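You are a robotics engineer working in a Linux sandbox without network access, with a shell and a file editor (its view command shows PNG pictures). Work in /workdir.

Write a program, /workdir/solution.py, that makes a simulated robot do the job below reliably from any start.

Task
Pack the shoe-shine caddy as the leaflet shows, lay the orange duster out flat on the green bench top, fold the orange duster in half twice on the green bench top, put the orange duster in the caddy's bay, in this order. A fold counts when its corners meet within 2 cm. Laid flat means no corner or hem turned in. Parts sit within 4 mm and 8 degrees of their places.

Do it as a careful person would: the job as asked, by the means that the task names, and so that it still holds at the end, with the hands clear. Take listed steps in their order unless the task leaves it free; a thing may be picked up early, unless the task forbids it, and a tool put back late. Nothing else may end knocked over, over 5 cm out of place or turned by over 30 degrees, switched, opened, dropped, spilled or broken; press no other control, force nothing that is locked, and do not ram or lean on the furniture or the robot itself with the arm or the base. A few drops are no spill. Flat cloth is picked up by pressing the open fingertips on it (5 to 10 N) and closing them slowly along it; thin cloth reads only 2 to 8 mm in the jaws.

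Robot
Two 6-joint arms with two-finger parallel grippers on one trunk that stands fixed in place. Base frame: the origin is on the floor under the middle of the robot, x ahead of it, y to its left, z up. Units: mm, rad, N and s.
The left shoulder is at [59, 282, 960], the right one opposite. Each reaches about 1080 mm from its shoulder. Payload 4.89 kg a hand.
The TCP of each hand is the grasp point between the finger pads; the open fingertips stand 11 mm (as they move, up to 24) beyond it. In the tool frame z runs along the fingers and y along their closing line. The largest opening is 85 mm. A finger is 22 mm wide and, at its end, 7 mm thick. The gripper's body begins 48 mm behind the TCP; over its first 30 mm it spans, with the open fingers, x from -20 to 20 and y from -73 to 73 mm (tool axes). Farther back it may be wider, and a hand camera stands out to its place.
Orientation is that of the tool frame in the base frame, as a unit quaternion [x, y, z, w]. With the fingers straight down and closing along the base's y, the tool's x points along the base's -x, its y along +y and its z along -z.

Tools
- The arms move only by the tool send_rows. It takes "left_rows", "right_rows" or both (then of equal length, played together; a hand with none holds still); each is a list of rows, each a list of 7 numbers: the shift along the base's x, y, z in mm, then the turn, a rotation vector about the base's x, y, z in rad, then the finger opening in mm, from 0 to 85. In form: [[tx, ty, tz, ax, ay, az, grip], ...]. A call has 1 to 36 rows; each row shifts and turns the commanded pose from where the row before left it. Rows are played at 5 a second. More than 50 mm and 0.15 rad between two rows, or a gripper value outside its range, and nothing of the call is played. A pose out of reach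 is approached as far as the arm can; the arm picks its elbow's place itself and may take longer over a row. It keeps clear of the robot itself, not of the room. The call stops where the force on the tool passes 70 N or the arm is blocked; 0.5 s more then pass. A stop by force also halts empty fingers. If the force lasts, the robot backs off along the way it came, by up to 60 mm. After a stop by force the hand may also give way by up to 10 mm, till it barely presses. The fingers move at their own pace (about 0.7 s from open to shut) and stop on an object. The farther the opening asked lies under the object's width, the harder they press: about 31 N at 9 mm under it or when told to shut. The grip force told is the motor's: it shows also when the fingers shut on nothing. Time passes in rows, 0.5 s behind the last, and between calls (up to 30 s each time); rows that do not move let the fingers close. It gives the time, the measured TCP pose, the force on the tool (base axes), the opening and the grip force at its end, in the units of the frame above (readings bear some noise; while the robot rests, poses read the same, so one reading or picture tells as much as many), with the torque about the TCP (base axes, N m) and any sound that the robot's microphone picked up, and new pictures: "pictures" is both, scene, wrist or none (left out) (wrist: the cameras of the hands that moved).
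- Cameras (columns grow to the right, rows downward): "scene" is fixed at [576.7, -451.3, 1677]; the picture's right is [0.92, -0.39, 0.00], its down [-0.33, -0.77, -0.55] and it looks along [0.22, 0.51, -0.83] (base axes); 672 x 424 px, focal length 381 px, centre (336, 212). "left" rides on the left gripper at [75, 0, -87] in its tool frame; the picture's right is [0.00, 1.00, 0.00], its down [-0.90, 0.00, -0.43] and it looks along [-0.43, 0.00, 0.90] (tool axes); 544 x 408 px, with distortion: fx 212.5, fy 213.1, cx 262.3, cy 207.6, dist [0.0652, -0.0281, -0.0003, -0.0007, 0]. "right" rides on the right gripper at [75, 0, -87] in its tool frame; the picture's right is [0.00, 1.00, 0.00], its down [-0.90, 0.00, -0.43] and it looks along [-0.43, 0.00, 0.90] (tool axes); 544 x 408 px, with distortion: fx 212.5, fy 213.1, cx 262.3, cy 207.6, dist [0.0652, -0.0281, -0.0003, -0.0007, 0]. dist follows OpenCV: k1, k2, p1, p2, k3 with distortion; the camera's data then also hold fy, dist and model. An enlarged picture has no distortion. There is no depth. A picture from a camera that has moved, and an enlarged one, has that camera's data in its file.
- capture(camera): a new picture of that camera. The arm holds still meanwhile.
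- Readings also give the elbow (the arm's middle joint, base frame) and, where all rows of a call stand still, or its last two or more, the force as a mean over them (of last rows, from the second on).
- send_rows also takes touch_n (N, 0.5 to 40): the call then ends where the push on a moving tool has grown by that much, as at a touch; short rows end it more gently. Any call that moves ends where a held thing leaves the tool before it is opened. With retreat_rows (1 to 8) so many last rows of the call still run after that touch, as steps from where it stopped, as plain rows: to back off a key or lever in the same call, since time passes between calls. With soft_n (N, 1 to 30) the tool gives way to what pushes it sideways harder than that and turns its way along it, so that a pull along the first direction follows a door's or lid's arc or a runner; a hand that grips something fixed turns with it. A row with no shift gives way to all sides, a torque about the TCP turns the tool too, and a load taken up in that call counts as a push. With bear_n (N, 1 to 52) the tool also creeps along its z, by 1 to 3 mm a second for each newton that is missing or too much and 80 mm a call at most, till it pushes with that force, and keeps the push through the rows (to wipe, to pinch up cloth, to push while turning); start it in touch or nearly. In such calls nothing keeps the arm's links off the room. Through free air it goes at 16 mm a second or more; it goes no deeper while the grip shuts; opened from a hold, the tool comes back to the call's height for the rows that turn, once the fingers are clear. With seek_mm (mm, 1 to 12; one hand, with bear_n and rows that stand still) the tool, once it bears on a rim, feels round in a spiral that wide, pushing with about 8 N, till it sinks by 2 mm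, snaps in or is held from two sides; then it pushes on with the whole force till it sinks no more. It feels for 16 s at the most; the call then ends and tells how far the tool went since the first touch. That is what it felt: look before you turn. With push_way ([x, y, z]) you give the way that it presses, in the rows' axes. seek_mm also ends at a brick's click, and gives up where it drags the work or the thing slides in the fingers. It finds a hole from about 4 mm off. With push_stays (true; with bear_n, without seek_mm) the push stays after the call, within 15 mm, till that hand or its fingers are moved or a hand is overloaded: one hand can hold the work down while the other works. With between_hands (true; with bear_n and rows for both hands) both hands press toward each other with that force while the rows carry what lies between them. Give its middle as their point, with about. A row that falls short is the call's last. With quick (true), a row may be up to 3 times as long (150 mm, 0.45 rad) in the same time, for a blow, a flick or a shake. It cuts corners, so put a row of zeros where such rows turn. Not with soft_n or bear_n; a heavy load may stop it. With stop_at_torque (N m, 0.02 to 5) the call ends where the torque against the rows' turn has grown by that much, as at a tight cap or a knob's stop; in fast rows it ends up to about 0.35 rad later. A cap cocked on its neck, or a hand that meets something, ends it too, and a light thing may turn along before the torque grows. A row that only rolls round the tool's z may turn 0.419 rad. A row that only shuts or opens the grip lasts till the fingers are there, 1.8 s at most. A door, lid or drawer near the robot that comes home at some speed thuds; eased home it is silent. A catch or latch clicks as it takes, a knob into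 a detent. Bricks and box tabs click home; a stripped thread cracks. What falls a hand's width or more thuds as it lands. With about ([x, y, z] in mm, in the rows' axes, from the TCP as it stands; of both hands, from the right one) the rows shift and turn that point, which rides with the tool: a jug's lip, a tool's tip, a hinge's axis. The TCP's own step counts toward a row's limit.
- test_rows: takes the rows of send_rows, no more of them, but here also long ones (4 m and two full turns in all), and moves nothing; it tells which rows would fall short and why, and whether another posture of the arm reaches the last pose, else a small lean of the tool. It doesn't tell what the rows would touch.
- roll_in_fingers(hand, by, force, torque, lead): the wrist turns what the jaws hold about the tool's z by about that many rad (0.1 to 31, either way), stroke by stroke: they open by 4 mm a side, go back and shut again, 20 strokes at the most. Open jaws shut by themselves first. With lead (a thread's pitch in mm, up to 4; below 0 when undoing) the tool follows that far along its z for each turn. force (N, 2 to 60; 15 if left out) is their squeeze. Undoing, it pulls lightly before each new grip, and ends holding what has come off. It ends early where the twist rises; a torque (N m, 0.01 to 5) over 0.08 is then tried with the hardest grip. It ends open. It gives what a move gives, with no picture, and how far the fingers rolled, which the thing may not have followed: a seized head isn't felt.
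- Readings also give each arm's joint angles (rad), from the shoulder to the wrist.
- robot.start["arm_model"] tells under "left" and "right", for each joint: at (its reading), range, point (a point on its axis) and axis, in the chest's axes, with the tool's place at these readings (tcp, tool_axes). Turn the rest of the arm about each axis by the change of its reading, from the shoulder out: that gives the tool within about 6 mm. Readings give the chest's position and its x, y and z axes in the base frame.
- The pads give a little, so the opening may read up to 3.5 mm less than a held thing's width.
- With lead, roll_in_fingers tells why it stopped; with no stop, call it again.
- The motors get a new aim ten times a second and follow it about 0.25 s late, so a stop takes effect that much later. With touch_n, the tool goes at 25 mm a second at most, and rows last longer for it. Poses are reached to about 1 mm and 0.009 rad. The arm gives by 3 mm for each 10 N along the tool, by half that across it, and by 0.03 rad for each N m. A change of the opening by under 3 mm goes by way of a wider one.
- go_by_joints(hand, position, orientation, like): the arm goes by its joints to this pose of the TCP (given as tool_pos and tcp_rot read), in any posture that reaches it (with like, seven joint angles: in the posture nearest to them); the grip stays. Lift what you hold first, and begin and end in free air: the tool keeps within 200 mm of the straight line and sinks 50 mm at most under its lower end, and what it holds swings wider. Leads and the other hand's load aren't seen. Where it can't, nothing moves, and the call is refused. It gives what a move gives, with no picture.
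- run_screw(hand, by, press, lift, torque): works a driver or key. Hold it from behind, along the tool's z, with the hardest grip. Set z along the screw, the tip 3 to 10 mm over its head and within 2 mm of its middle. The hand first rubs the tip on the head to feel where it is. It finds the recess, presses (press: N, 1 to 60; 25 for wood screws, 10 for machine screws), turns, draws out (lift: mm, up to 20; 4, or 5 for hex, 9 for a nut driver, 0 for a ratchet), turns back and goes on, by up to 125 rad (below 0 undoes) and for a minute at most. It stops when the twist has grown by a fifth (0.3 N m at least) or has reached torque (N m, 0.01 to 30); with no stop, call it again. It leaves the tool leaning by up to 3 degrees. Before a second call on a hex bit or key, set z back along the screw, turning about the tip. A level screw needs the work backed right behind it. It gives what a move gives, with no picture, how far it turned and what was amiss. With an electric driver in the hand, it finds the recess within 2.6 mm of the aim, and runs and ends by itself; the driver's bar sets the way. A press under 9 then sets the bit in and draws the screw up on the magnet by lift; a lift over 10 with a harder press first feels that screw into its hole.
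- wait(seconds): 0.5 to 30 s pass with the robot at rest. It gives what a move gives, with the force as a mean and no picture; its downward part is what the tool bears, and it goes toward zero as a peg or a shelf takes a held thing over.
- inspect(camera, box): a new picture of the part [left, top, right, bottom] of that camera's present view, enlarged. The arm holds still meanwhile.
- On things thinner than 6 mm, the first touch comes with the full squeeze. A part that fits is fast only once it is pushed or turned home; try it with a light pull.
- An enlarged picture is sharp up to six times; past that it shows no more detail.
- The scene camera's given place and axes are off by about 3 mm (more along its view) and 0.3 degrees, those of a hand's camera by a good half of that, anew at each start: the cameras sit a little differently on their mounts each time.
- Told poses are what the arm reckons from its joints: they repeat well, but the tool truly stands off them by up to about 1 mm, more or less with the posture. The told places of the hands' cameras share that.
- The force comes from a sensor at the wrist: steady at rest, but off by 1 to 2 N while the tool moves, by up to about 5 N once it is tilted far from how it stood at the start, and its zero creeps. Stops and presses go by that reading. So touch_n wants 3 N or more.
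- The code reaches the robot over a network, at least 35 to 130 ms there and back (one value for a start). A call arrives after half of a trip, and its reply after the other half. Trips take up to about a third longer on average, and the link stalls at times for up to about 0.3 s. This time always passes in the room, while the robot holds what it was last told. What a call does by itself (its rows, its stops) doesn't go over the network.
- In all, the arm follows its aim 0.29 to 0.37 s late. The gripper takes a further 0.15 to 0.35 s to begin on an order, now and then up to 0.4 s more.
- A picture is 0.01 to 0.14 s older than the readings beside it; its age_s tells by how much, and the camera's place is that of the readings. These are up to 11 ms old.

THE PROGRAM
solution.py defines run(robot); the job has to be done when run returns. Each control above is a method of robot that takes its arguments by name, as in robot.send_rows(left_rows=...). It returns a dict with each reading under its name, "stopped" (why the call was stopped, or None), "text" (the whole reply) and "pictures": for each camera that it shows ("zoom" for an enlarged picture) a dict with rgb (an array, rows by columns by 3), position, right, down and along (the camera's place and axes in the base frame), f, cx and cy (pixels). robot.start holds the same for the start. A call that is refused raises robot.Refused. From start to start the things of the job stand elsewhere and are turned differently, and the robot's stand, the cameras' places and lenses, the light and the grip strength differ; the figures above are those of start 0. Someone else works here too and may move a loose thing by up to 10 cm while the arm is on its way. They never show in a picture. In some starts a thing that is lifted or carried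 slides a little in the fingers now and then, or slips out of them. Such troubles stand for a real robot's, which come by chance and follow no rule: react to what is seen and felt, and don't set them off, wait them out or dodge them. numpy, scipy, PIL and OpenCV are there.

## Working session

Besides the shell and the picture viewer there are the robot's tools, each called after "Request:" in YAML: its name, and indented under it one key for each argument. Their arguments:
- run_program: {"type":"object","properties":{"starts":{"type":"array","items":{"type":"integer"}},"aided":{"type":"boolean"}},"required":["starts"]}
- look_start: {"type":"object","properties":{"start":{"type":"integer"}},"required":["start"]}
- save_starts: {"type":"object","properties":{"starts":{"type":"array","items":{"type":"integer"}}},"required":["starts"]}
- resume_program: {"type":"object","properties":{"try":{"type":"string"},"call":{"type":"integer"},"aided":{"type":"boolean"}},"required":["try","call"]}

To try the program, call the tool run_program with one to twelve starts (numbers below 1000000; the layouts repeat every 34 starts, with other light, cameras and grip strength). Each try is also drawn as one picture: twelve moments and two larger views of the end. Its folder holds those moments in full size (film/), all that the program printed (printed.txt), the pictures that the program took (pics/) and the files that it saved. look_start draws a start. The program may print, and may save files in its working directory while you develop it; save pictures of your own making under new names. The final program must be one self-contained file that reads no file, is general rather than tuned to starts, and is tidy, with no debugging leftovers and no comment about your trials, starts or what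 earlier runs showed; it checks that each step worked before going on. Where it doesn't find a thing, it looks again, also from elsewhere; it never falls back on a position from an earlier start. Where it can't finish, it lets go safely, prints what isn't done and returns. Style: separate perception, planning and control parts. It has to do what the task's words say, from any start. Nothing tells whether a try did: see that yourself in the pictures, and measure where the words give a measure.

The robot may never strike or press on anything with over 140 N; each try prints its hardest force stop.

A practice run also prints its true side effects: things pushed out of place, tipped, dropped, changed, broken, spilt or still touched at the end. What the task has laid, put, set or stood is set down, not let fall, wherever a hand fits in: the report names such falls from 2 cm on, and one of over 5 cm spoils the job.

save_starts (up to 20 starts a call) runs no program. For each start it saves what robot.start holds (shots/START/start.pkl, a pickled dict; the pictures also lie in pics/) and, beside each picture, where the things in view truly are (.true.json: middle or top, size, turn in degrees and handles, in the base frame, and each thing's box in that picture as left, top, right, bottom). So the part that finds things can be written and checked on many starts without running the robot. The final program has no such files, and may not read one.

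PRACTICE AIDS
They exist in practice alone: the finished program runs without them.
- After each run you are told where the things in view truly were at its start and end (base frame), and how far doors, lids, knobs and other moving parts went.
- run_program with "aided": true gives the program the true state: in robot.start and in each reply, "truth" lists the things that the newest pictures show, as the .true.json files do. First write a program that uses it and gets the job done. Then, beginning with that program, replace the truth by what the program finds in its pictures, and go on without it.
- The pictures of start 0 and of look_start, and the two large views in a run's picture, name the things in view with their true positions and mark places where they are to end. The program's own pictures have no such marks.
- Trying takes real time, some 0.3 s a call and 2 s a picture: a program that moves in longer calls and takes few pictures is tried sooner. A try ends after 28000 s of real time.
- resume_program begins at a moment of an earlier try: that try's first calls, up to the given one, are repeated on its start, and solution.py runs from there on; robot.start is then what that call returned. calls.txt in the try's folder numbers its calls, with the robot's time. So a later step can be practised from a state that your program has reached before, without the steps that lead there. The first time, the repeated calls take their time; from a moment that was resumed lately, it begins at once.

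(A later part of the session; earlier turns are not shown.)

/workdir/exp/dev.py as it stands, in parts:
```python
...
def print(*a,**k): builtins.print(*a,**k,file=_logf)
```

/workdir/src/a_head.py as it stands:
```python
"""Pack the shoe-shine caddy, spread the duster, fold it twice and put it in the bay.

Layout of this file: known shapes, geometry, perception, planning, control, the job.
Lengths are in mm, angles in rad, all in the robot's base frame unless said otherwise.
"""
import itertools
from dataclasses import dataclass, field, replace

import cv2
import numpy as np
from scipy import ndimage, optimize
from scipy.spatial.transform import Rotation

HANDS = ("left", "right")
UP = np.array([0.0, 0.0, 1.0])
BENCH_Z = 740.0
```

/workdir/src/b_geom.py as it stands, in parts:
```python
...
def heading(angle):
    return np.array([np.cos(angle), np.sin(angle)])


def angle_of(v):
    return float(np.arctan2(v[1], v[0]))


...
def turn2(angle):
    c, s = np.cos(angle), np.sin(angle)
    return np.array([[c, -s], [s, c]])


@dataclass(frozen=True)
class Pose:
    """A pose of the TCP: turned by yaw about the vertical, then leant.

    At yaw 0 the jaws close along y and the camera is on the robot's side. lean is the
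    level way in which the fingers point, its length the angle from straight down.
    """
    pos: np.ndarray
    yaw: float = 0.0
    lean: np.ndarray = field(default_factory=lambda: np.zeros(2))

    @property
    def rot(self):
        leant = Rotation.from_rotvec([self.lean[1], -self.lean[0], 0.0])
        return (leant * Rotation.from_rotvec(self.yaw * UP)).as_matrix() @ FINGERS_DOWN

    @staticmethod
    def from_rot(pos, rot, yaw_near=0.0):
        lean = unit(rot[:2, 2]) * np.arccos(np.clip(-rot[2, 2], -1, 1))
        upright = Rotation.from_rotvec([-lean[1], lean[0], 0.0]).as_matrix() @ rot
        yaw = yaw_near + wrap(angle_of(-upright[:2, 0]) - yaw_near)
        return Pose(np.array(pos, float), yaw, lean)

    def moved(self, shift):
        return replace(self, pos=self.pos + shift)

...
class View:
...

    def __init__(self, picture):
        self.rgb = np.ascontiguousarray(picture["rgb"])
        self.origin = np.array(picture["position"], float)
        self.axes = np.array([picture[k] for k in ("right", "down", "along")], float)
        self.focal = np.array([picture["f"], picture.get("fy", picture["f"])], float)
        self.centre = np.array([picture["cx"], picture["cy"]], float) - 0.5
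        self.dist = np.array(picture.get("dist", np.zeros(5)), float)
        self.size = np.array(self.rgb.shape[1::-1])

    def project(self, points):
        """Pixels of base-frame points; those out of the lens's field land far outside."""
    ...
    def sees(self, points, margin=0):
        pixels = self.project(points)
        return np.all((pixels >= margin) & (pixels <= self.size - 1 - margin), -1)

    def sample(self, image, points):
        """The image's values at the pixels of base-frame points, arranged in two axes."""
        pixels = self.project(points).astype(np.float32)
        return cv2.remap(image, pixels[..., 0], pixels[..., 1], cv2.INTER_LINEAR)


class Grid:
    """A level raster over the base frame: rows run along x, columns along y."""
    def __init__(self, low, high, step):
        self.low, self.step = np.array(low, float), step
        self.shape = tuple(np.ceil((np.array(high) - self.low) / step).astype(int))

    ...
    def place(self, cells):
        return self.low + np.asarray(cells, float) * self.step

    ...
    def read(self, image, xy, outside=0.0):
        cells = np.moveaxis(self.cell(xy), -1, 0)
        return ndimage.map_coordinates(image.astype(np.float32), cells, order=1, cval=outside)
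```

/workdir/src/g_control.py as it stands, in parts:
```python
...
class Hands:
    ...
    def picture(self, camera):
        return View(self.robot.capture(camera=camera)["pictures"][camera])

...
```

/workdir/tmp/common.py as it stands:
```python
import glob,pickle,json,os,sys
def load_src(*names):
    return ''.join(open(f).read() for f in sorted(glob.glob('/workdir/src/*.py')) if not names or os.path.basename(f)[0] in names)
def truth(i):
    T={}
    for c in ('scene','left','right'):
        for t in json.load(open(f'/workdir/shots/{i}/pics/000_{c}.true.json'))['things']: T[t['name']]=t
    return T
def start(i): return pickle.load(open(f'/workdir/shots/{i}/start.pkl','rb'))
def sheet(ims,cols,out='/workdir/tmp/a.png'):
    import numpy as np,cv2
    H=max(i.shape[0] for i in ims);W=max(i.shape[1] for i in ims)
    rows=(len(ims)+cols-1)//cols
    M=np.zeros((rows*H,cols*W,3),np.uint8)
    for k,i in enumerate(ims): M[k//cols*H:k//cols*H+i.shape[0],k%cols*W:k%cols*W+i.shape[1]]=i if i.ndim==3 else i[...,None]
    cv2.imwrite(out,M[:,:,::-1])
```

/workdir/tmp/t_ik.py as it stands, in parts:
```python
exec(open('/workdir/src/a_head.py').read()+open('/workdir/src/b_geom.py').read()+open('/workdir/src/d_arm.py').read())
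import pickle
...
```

```bash
cd /workdir && python3 - <<'EOF'
s=open('src/b_geom.py').read()
s=s.replace('''@dataclass(frozen=True)
class Pose:''','''def frame_at(pos=(0, 0, 0), yaw=0.0, turn=(0, 0, 0)):
    """A frame as a 4 x 4 matrix: turned by yaw, then by the rotation vector turn."""
    frame = np.eye(4)
    frame[:3, :3] = (Rotation.from_rotvec(turn) * Rotation.from_rotvec(yaw * UP)).as_matrix()
    frame[:3, 3] = pos
    return frame


def out_of(frame, points):
    return np.asarray(points, float) @ frame[:3, :3].T + frame[:3, 3]


def into(frame, points):
    return (np.asarray(points, float) - frame[:3, 3]) @ frame[:3, :3]


def yaw_of(frame):
    return angle_of(frame[:2, 0])


def nudged(frame, x, y, yaw=0.0):
    """The frame shifted along the bench and turned about the vertical through its origin."""
    turned = frame_at(frame[:3, 3] + [x, y, 0], yaw)
    turned[:3, :3] = turned[:3, :3] @ frame[:3, :3]
    return turned


@dataclass(frozen=True)
class Prism:
    """An upright prism over a rounded rectangle, in the frame of the thing it belongs to."""
    half_length: float
    half_width: float
    low: float
    high: float
    rounding: float = 0.0
    middle: tuple = (0.0, 0.0)

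    @staticmethod
    def disc(radius, low, high, middle=(0.0, 0.0)):
        return Prism(radius, radius, low, high, radius, middle)

    @staticmethod
    def box(xs, ys, zs):
        return Prism(np.ptp(xs) / 2, np.ptp(ys) / 2, *zs, 0.0, (np.mean(xs), np.mean(ys)))

    @property
    def core(self):
        return np.array([self.half_length, self.half_width]) - self.rounding

    def rim(self, z):
        count = 32 if self.rounding else 4
        ways = heading((np.arange(count) + 0.5) * 2 * np.pi / count).T
        return np.c_[self.middle + ways * self.rounding + np.sign(ways) * self.core, np.full(count, z)]

    @property
    def corners(self):
        return np.vstack([self.rim(self.low), self.rim(self.high)])

    def side_distance(self, points):
        beyond = np.abs(points[..., :2] - self.middle) - self.core
        return (np.linalg.norm(np.maximum(beyond, 0), axis=-1) + np.minimum(beyond.max(-1), 0)
                - self.rounding)

    def distance(self, points):
        side = self.side_distance(points)
        upright = np.maximum(self.low - points[..., 2], points[..., 2] - self.high)
        return (np.hypot(np.maximum(side, 0), np.maximum(upright, 0))
                + np.minimum(np.maximum(side, upright), 0))


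@dataclass(frozen=True)
class Pose:''')
s=s.replace('''    @staticmethod
    def from_rot(''','''    @property
    def frame(self):
        return np.block([[self.rot, self.pos[:, None]], [np.zeros(3), 1.0]])

    @staticmethod
    def from_rot(''')
s=s.replace('''    def __init__(self, picture):
        self.rgb = np.ascontiguousarray(picture["rgb"])
        self.origin = np.array(picture["position"], float)
        self.axes = np.array([picture[k] for k in ("right", "down", "along")], float)
''','''    def __init__(self, picture, mount=np.eye(4)):
        """mount is the camera's true frame within the frame that the picture tells."""
        self.rgb = np.ascontiguousarray(picture["rgb"])
        told = frame_at(picture["position"])
        told[:3, :3] = np.array([picture[k] for k in ("right", "down", "along")]).T
        self.frame = told @ mount
        self.origin, self.axes = self.frame[:3, 3], self.frame[:3, :3].T
        self.hidden = np.zeros(self.rgb.shape[:2], np.uint8)
''')
s=s.replace('''    def sample(self, image, points):''','''    def cover(self, mask, points):
        """Mark in a mask what the convex body with these corners covers."""
        hull = cv2.convexHull(np.round(self.project(points)).astype(np.int32))
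        cv2.fillConvexPoly(mask, hull, 1)
        cv2.polylines(mask, [hull], True, 1, 5)

    def shows(self, points, hidden=None):
        columns, rows = np.moveaxis(np.clip(self.project(points), 0, self.size - 1).astype(int), -1, 0)
        return self.sees(points, 2) & ((self.hidden if hidden is None else hidden)[rows, columns] == 0)

    def sample(self, image, points):''')
open('src/b_geom.py','w').write(s)
EOF
cat > src/b_shapes.py <<'EOF'


# ======================================================================================
# Known shapes and colours
# ======================================================================================

# Brightness, red over green and blue over green: logarithms, counted from the bench's.
COLOURS = {
    "green": (0.0, 0.0, 0.0), "wood": (0.42, 0.32, -0.08), "cream": (0.65, 0.23, 0.15),
    "black": (-1.15, 0.27, 0.17), "brown": (-0.45, 0.82, -0.38), "red": (-0.55, 1.35, 0.14),
    "blue": (-0.45, -0.12, 0.70), "orange": (-0.05, 0.98, -0.72),
}


@dataclass(frozen=True)
class Kind:
    """A kind of part. Its frame is in the middle of its foot; the last piece is its top."""
    name: str
    colours: tuple
    pieces: tuple
    grips: tuple  # heights over the foot that the fingertips may reach down to
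    holes: tuple  # in the caddy's frame

    @property
    def top(self):
        return self.pieces[-1]

    @property
    def round(self):
        return self.top.half_length == self.top.half_width

    @property
    def foot(self):
        return Prism(max(p.half_length for p in self.pieces), max(p.half_width for p in self.pieces),
                     0.0, self.top.high, self.top.rounding + 2.0 * self.round)

    def width_at(self, grip):
        return 2 * max(piece.half_width for piece in self.pieces if piece.high > grip)


BRUSH = Kind("buffing brush", ("black", "brown"),
             (Prism(46, 13.5, 0, 16, 3), Prism(47.5, 15, 17, 34.5, 4)), (14,), ((158, 55), (158, -55)))
POT = Kind("cream pot", ("blue", "red"),
           (Prism.disc(17.5, 0, 34), Prism.disc(18, 35, 46.5)), (22, 33), ((103, 86), (103, -86)))
DAUBER = Kind("dauber", ("black", "brown", "cream"),
              (Prism.disc(12, 0, 15), Prism.disc(12, 36, 40), Prism.disc(9.7, 40, 55.5)), (30, 42),
              ((103, 40), (103, 0), (103, -40)))
TIN = Kind("wax tin", ("black", "brown", "cream"),
           (Prism.disc(25.5, 0, 15), Prism.disc(26, 16, 25.5)), (13,), ((36, 72), (36, 0), (36, -72)))
LEAFLET_ORDER = (BRUSH, POT, DAUBER, TIN)

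# The caddy's frame is in the middle of its foot, x running from the bay to the holes.
CADDY_FLOOR, CADDY_TOP = 12.0, 22.0
HOLE_PLAY = 1.0
HOLE_BLOCK = Prism.box((-1, 185), (-120, 120), (0, CADDY_TOP))
BAY_BLOCK = Prism.box((-185, -1), (-120, 120), (0, 36))
BAY = Prism.box((-178, -8), (-113, 113), (0, CADDY_FLOOR))
BAY_WALLS = tuple(Prism.box(xs, ys, (0, 36)) for xs, ys in (
    ((-185, -178), (-120, 120)), ((-8, -1), (-120, 120)),
    ((-185, -1), (-120, -113)), ((-185, -1), (113, 120))))

BENCH_SIZE = np.array([710.0, 1390.0])

FINGER_HALF = 11.0


def fingertip(width):
    """How far the fingertips stand beyond the TCP."""
    return float(np.interp(width, (0, 28, 40, 56, 70, 85), (24, 23.5, 22.3, 20, 16.5, 11)))


def finger_pieces(width):
    """The fingers and the palm, in the tool frame."""
    tip, pad = fingertip(width), width / 2
    one_side = ((11, (pad, pad + 7), (tip - 37, tip)), (11, (pad, pad + 14), (tip - 38, tip - 7)),
                (14, (pad + 2, pad + 31), (tip - 57, tip - 38)), (19.5, (8, pad + 12), (-90, tip - 46)),
                (9, (pad + 12, max(pad + 29, 62)), (-92, tip - 57)))
    return [Prism.box((-half, half), side * np.array(ys), zs)
            for half, ys, zs in one_side for side in (-1, 1)] + [Prism.box((-18, 18), (-38, 38), (-100, -44))]


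WRIST_PIECES = (Prism.disc(38, -230, -92), Prism.box((58, 98), (-15, 15), (-124, -78)),
                Prism.box((-58, -33), (-19, 19), (-129, -78)))
CAMERA_IN_TOOL = np.array([75.0, 0.0, -87.0])
EOF
cat > src/c1_see.py <<'EOF'


# ======================================================================================
# Perception: colours and outlines
# ======================================================================================

class Sight(View):
    """A view in which each pixel is weighed against the known colours."""

    @cached_property
    def tones(self):
        """Each pixel in the measures of COLOURS."""
        rgb = cv2.GaussianBlur(self.rgb.astype(np.float32), (0, 0), 0.7)
        red, green, blue = np.moveaxis(rgb, -1, 0)
        bench = (green > 1.1 * red) & (green > 1.06 * blue) & (green > 35)
        base = np.median(rgb[bench], 0) if bench.mean() > 0.01 else np.array([100.0, 125.0, 97.0])
        logs = np.log(rgb + 8) - np.log(base + 8)
        return np.dstack([logs.mean(2), logs[..., 0] - logs[..., 1], logs[..., 2] - logs[..., 1]]
                         ).astype(np.float32)

    @cached_property
    def likeness(self):
        """For each known colour, how surely each pixel is of it, from 0 to 1."""
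        odds = {name: np.exp(-0.5 * colour_misfit(self.tones, name)) for name in COLOURS}
        total = sum(odds.values()) + 1e-3
        return {name: (odd / total).astype(np.float32) for name, odd in odds.items()}


def colour_misfit(tones, name):
    """Shade darkens a colour more often than a gloss brightens it."""
    light, red, blue = np.moveaxis(tones - np.float32(COLOURS[name]), -1, 0)
    slack = 0.07 + 0.11 * np.hypot(*COLOURS[name][1:])
    return (light / np.where(light < 0, 0.45, 0.3)) ** 2 + (red ** 2 + blue ** 2) / slack ** 2


def colour_map(sights, points, colour):
    """How surely the points are of a colour in every sight that shows them; NaN where none does."""
    maps = [np.where(sight.shows(points), sight.sample(sight.likeness[colour], points), np.nan)
            for sight in sights]
    return np.fmin.reduce(maps)


def search_shape(shown, grid, shape, yaws, allowed=True):
    """Where a flat shape best fills a colour map and its surroundings don't: score, place, yaw."""
    reach = int((np.hypot(shape.half_length, shape.half_width) + 6 * grid.step) / grid.step)
    offsets = (np.stack(np.indices((2 * reach + 1,) * 2), -1) - reach) * grid.step
    seen, shown = np.isfinite(shown).astype(np.float32), np.nan_to_num(shown).astype(np.float32)

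    def mean_over(kernel):
        kernel = (kernel / kernel.sum()).astype(np.float32)
        total, share = (cv2.filter2D(image, -1, kernel, borderType=cv2.BORDER_CONSTANT)
                        for image in (shown, seen))
        return total / np.maximum(share, 0.7)

    best = (-1.0, None, 0.0)
    for yaw in yaws:
        beyond = shape.side_distance(offsets @ turn2(yaw)) / grid.step
        score = np.where(allowed, mean_over(beyond < -0.5) - mean_over((beyond > 1) & (beyond < 5)), -1.0)
        cell = np.unravel_index(score.argmax(), score.shape)
        if score[cell] > best[0]:
            best = (float(score[cell]), grid.place(cell), yaw)
    return best


def line_points(view, frame, corners, hidden):
    """Points along the convex outline of some corners, and its outward normals in the picture."""
    pixels = view.project(out_of(frame, corners))
    hull = cv2.convexHull(pixels.astype(np.float32), returnPoints=False)[:, 0]
    ends = np.roll(hull, -1)
    sides = pixels[ends] - pixels[hull]
    lengths = np.linalg.norm(sides, axis=1)
    run = np.r_[0, np.cumsum(lengths)]
    marks = np.arange(0.5, run[-1], max(4.0, run[-1] / 160))
    side = np.searchsorted(run, marks) - 1
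    share = ((marks - run[side]) / lengths[side])[:, None]
    points = corners[hull[side]] * (1 - share) + corners[ends[side]] * share
    normals = sides[side, ::-1] * [1, -1] / lengths[side, None]
    shown = view.shows(out_of(frame, points), hidden)
    return points[shown], normals[shown]


def outline_points(view, frame, pieces, rims=()):
    """What the view should show of a thing's outlines: those of its pieces and of some flat rims."""
    lines = [line_points(view, frame, rim, view.hidden) for rim in rims]
    hidden = view.hidden.copy()
    eye = into(frame, view.origin)
    for piece in sorted(pieces, key=lambda piece: piece.distance(eye)):
        lines.append(line_points(view, frame, piece.corners, hidden))
        view.cover(hidden, out_of(frame, piece.corners))
    return [np.vstack(column) for column in zip(*lines)]


def nearest_edges(view, places, normals, reach):
    """The pixels where the colour changes most, up to reach mm along each normal, and mm a pixel."""
    scale = np.maximum((places - view.origin) @ view.axes[2], 1.0) / view.focal[0]
    steps = np.linspace(-1, 1, 41)
    probes = steps * (reach / scale + 1.0)[:, None]
    pixels = (view.project(places)[:, None] + probes[..., None] * normals[:, None]).astype(np.float32)
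    roots = cv2.GaussianBlur(np.sqrt(view.rgb.astype(np.float32) + 8), (0, 0), 0.9)
    change = np.gradient(cv2.remap(roots, pixels[..., 0], pixels[..., 1], cv2.INTER_CUBIC), axis=1)
    change = ndimage.gaussian_filter1d(change, 1.5, axis=1)
    strength = np.abs(change.mean(2)) + 3 * change.std(2)
    best = (strength * (1 - 0.5 * steps ** 2)).argmax(1)
    return pixels[np.arange(len(best)), best], scale


def fit_outlines(views, frame_for, spread, pieces, rims=(), reaches=(4.0, 2.5, 1.5, 1.5)):
    """Fit a thing's outlines to the views. frame_for(values, view) is its frame for some values,
    which are expected within spread of zero. Gives the values and the share of outline found."""
    values, spread = np.zeros(len(spread)), np.array(spread, float)
    for reach in reaches:
        found = []
        for view in views:
            frame = frame_for(values, view)
            points, normals = outline_points(view, frame, pieces, rims)
            if len(points):
                found.append((view, points, normals, *nearest_edges(view, out_of(frame, points), normals, reach)))
        if sum(len(one[1]) for one in found) < 15:
            return values, 0.0

        def gaps(values):
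            return np.concatenate([np.sum((view.project(out_of(frame_for(values, view), points)) - pixels)
                                          * normals, 1) * scale for view, points, normals, pixels, scale in found])

        def misfits(values):
            gap = gaps(values) / (0.3 * reach)
            return np.r_[0.5 * np.sign(gap) * np.sqrt(np.log1p(gap ** 2)), values / spread]

        values = optimize.least_squares(misfits, values, x_scale=spread, max_nfev=20).x
    return values, float(np.mean(np.abs(gaps(values)) < 0.8))
EOF
cat > src/c2_things.py <<'EOF'


# ======================================================================================
# Perception: the bench, the caddy, the leaflet and the parts
# ======================================================================================

@dataclass(eq=False)
class Part:
    kind: Kind
    colour: str
    frame: np.ndarray = None  # None while it is not known where the part is
    hole: tuple = None
    packed: bool = False

    @property
    def name(self):
        return f"{self.colour} {self.kind.name}"


def hole_rims():
    rims = []
    for kind in LEAFLET_ORDER:
        foot = kind.foot
        length, width = foot.half_length + HOLE_PLAY, foot.half_width + HOLE_PLAY
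        for hole in kind.holes:
            shape = Prism.disc(width, 0, 0, hole) if kind.round else Prism(width, length, 0, 0, 0, hole)
            rims.append(shape.rim(CADDY_TOP))
    return rims


def fit_caddy(sights, caddy, reaches=(4.0, 2.5, 1.5)):
    values, found = fit_outlines(sights, lambda values, _: nudged(caddy, *values), (8, 8, 0.05),
                                 (HOLE_BLOCK, BAY_BLOCK), hole_rims(), reaches)
    return nudged(caddy, *values), found


def fit_mount(sights, caddy):
    """How a hand's camera truly sits, from several sights of the caddy; also the caddy's frame."""
    def frame_for(values, sight):
        seen = sight.frame @ frame_at(values[3:6], turn=values[6:])
        return sight.frame @ np.linalg.inv(seen) @ nudged(caddy, *values[:3])

    values, found = fit_outlines(sights, frame_for, (8, 8, 0.05, 2, 2, 3, 0.003, 0.003, 0.003),
                                 (HOLE_BLOCK, BAY_BLOCK), hole_rims(), (6.0, 4.0, 2.5, 1.5, 1.5))
    return frame_at(values[3:6], turn=values[6:]), nudged(caddy, *values[:3]), found


def fit_part(sights, kind, frame):
    values, found = fit_outlines(sights, lambda values, _: nudged(frame, *values),
                                 (6, 6, 1e-4 if kind.round else 0.15), kind.pieces)
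    return nudged(frame, *values), found
EOF
sed -i 's/^from dataclasses import dataclass, field, replace/from dataclasses import dataclass, field, replace\nfrom functools import cached_property/' src/a_head.py
cd tmp && cat > p1.py <<'EOF'
from common import *
import time
exec(load_src('a','b','c'))
np.set_printoptions(precision=2,suppress=True,linewidth=200)
log=pickle.load(open('../runs/011_start4/log.pkl','rb'))
Z=[p for n,c,p,t in log if c=='zoom']; print([ (p['along'],p['cx'],p['cy']) for n,c,p,t in log[:2]])
V=[Sight(p) for p in Z]
caddy=frame_at([597,-8,740],0.01)
t=time.time(); M,caddy,f=fit_mount(V[:7]+[V[11]],caddy); print(M[:3,3],Rotation.from_matrix(M[:3,:3]).as_rotvec()*57.3,caddy[:3,3],yaw_of(caddy),f,time.time()-t)
V=[Sight(p,M) for p in Z]
for v in V[:7]+[V[11]]:
    c,f=fit_caddy([v],caddy); print(c[:2,3],round(yaw_of(c)*57.3,2),round(f,2))
T=truth(4)
log2=pickle.load(open('../runs/012_start4/log.pkl','rb')); W=[Sight(p,M) for n,c,p,t in log2 if c=='zoom'][:7]
ims=[]
def draw(v,fr,pieces,rims=()):
    im=v.rgb.copy(); im=(255*(im/255.)**0.6).astype(np.uint8); pts,_=outline_points(v,fr,pieces,rims)
    for q in v.project(out_of(fr,pts))[::2]: cv2.circle(im,tuple(np.round(q).astype(int)),1,(255,0,255),-1)
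    return im
F={}
for kind in LEAFLET_ORDER:
    for col in kind.colours:
        n=f'{col} {kind.name}'; t=T[n]; fr=frame_at([t['centre'][0]+2,t['centre'][1]-2,740],np.radians(t['yaw'])+0.05); out=[]
        for v in V[7:11]+W:
            if v.sees(out_of(fr,kind.foot.corners)).all():
                g,f=fit_part([v],kind,fr); out.append(f"{g[:2,3]-t['centre'][:2]} {f:.2f}"+('' if kind.round else f" {np.degrees(yaw_of(g))-t['yaw']:.1f}"))
        print(n,*out); F[n]=(kind,fit_part(V[7:11]+W,kind,fit_part(V[7:11],kind,fr)[0])[0])
for v,n in zip(W,['blue cream pot','black wax tin','brown buffing brush','cream dauber','cream dauber','cream wax tin','black buffing brush']): ims.append(draw(v,F[n][1],F[n][0].pieces))
ims.append(draw(V[11],caddy,(HOLE_BLOCK,BAY_BLOCK),hole_rims()))
sheet([cv2.resize(i,None,fx=.8,fy=.8,interpolation=cv2.INTER_AREA) for i in ims],4)
EOF
python3 p1.py
```

```text
[(array([ 0.43, -0.  , -0.9 ]), 262.3, 207.6), (array([ 0.43, -0.  , -0.9 ]), 271.2, 348.9)]
[-1.11 -2.34  0.05] [ 0.2  -0.13 -0.09] [591.73 -13.45 740.  ] 0.0012864716710937266 0.9571428571428572 0.6632401943206787
[591.8  -13.25] 0.05 0.92
[591.69 -13.52] 0.07 0.93
[591.93 -13.41] 0.1 0.99
[591.8  -13.63] 0.06 0.96
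[591.59 -13.49] 0.06 0.92
[591.55 -12.92] 0.07 0.94
[591.57 -13.65] 0.07 0.99
[591.72 -13.53] 0.1 0.99
black buffing brush [ 2.53 -4.12] 0.72 0.1 [ 4.46 -1.45] 0.79 0.3 [ 2.76 -2.29] 0.82 0.2
brown buffing brush [-3.78 -1.44] 0.54 -0.6 [-0.7  -0.99] 0.83 -0.3
blue cream pot [-2.47 -3.81] 0.91 [-2.76 -3.37] 0.67 [-1.6 -3.6] 1.00
red cream pot [-2.64 -3.88] 0.97 [-2.2  -3.11] 0.83
black dauber [-3.04 -2.75] 0.74 [-1.37 -3.33] 0.62
brown dauber [-2.78 -2.64] 0.73 [-3.07 -2.68] 0.61
cream dauber [-3.09 -2.77] 0.61 [-3.94 -3.44] 0.62 [4.51 0.16] 0.65 [4.49 0.4 ] 0.61
black wax tin [-2.71 -3.8 ] 0.82 [-0.96 -2.46] 0.43 [ 4.92 -0.37] 0.61
brown wax tin [-2.7  -1.46] 0.48 [-2.04 -0.51] 0.48
cream wax tin [ 0.2  -1.83] 0.38 [-3.06 -3.69] 0.77 [-2.64 -3.75] 0.78 [ 1.91 -0.75] 0.94
```

View /workdir/tmp/a.png

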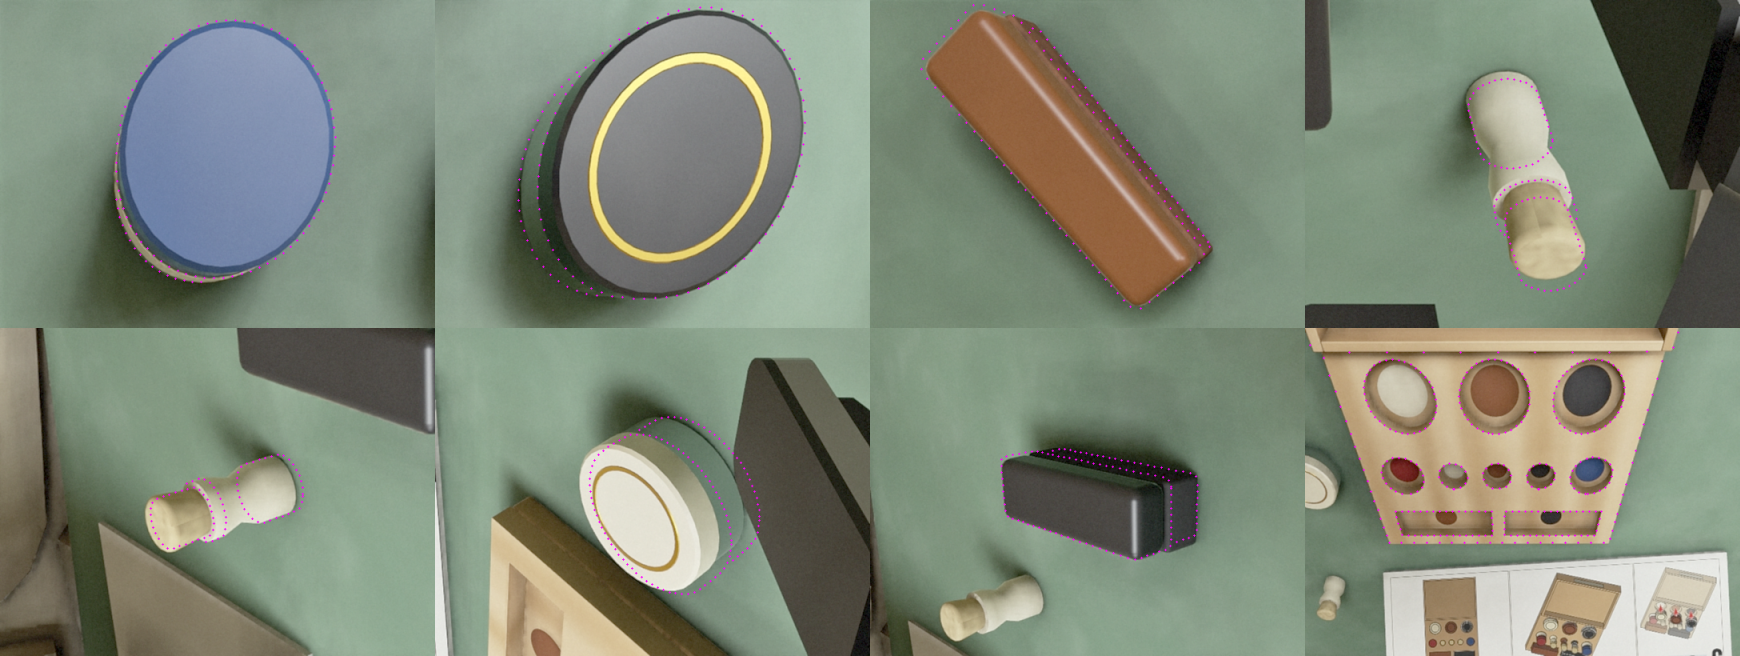

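```bash
cd /workdir/tmp && cat > p2.py <<'EOF'
from common import *
import time
exec(load_src('a','b','c'))
np.set_printoptions(precision=2,suppress=True,linewidth=200)
log=pickle.load(open('../runs/011_start4/log.pkl','rb'))
V=[Sight(p) for n,c,p,t in log if c=='zoom']; Wd=[Sight(p) for n,c,p,t in log if c=='right']
log2=pickle.load(open('../runs/012_start4/log.pkl','rb')); W=[Sight(p) for n,c,p,t in log2 if c=='zoom']
L=frame_at([926,59,740],np.radians(5))
ims=[]
g=Grid([780,-220],[1100,320],1.0); ims.append(Wd[0].sample(Wd[0].rgb,g.points(740)))
for v in (W[7],):
  for sl in (0.45,0.55,0.62):
    U,Y=np.meshgrid(np.arange(350,-20,-1.),np.arange(260,-260,-1.),indexing='ij')
    P=out_of(L,np.dstack([-96.5+U*np.sin(sl),Y,U*np.cos(sl)]))
    im=v.sample(v.rgb,P)//2+Wd[0].sample(Wd[0].rgb,P)//2
    for y in (-210,210): cv2.line(im,(260-y,0),(260-y,370),(255,0,0),1)
    for u in (0,265/np.cos(sl)): cv2.line(im,(0,int(350-u)),(520,int(350-u)),(255,0,0),1)
    ims.append(im)
T=truth(4); g=Grid([375,-600],[1000,-130],2.0); t=time.time()
for kind in LEAFLET_ORDER:
    for col in (('wood',) if kind is DAUBER else kind.colours):
        m=colour_map(V[7:9],g.points(740+kind.top.high-1),col)
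        for k in range(2+2*(kind is DAUBER)):
            s,xy,yaw=search_shape(m,g,kind.top,[0] if kind.round else np.arange(0,np.pi,np.pi/18))
            print(col,kind.name,round(s,2),xy,round(yaw*57.3),T.get(f'{col} {kind.name}',{}).get('centre'),end=' | ')
            m[kind.foot.side_distance((g.points(0)[...,:2]-xy)@turn2(yaw))<3]=0
        print()
print(time.time()-t)
v=V[7]; names=list(COLOURS); pal=np.array([[0,160,0],[220,180,110],[255,255,255],[0,0,0],[130,60,20],[255,0,0],[0,0,255],[255,130,0]])
for v in (V[7],Wd[0]):
    Lk=np.dstack([v.likeness[n] for n in names]); ims.append((Lk@pal+(1-Lk.sum(2))[...,None]*np.array([255,0,255])).clip(0,255).astype(np.uint8))
sheet(ims,3)
EOF
python3 p2.py
```

```text
black buffing brush 0.93 [ 797. -312.] 0 [798.0, -309.0, 758.0] | black buffing brush 0.31 [ 535. -260.] 90 [798.0, -309.0, 758.0] | 
brown buffing brush 0.66 [ 573. -428.] 30 [572.0, -427.0, 758.0] | brown buffing brush 0.59 [ 461. -134.] 0 [572.0, -427.0, 758.0] | 
blue cream pot 1.0 [ 539. -310.] 0 [538.0, -308.0, 763.0] | blue cream pot 0.0 [ 755. -314.] 0 [538.0, -308.0, 763.0] | 
red cream pot 0.98 [ 457. -364.] 0 [456.0, -363.0, 763.0] | red cream pot 0.01 [ 441. -196.] 0 [456.0, -363.0, 763.0] | 
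wood dauber 0.93 [ 473. -278.] 0 None | wood dauber 0.88 [ 429. -258.] 0 None | wood dauber 0.75 [ 873. -230.] 0 None | wood dauber 0.73 [ 765. -138.] 0 None | 
black wax tin 0.57 [ 825. -310.] 0 [537.0, -234.0, 753.0] | black wax tin 0.67 [ 775. -312.] 0 [537.0, -234.0, 753.0] | 
brown wax tin 0.48 [ 553. -440.] 0 [432.0, -182.0, 753.0] | brown wax tin 0.5 [ 595. -414.] 0 [432.0, -182.0, 753.0] | 
cream wax tin 0.84 [ 707. -188.] 0 [706.0, -188.0, 753.0] | cream wax tin 0.71 [ 861. -140.] 0 [706.0, -188.0, 753.0] | 
1.4297003746032715
```

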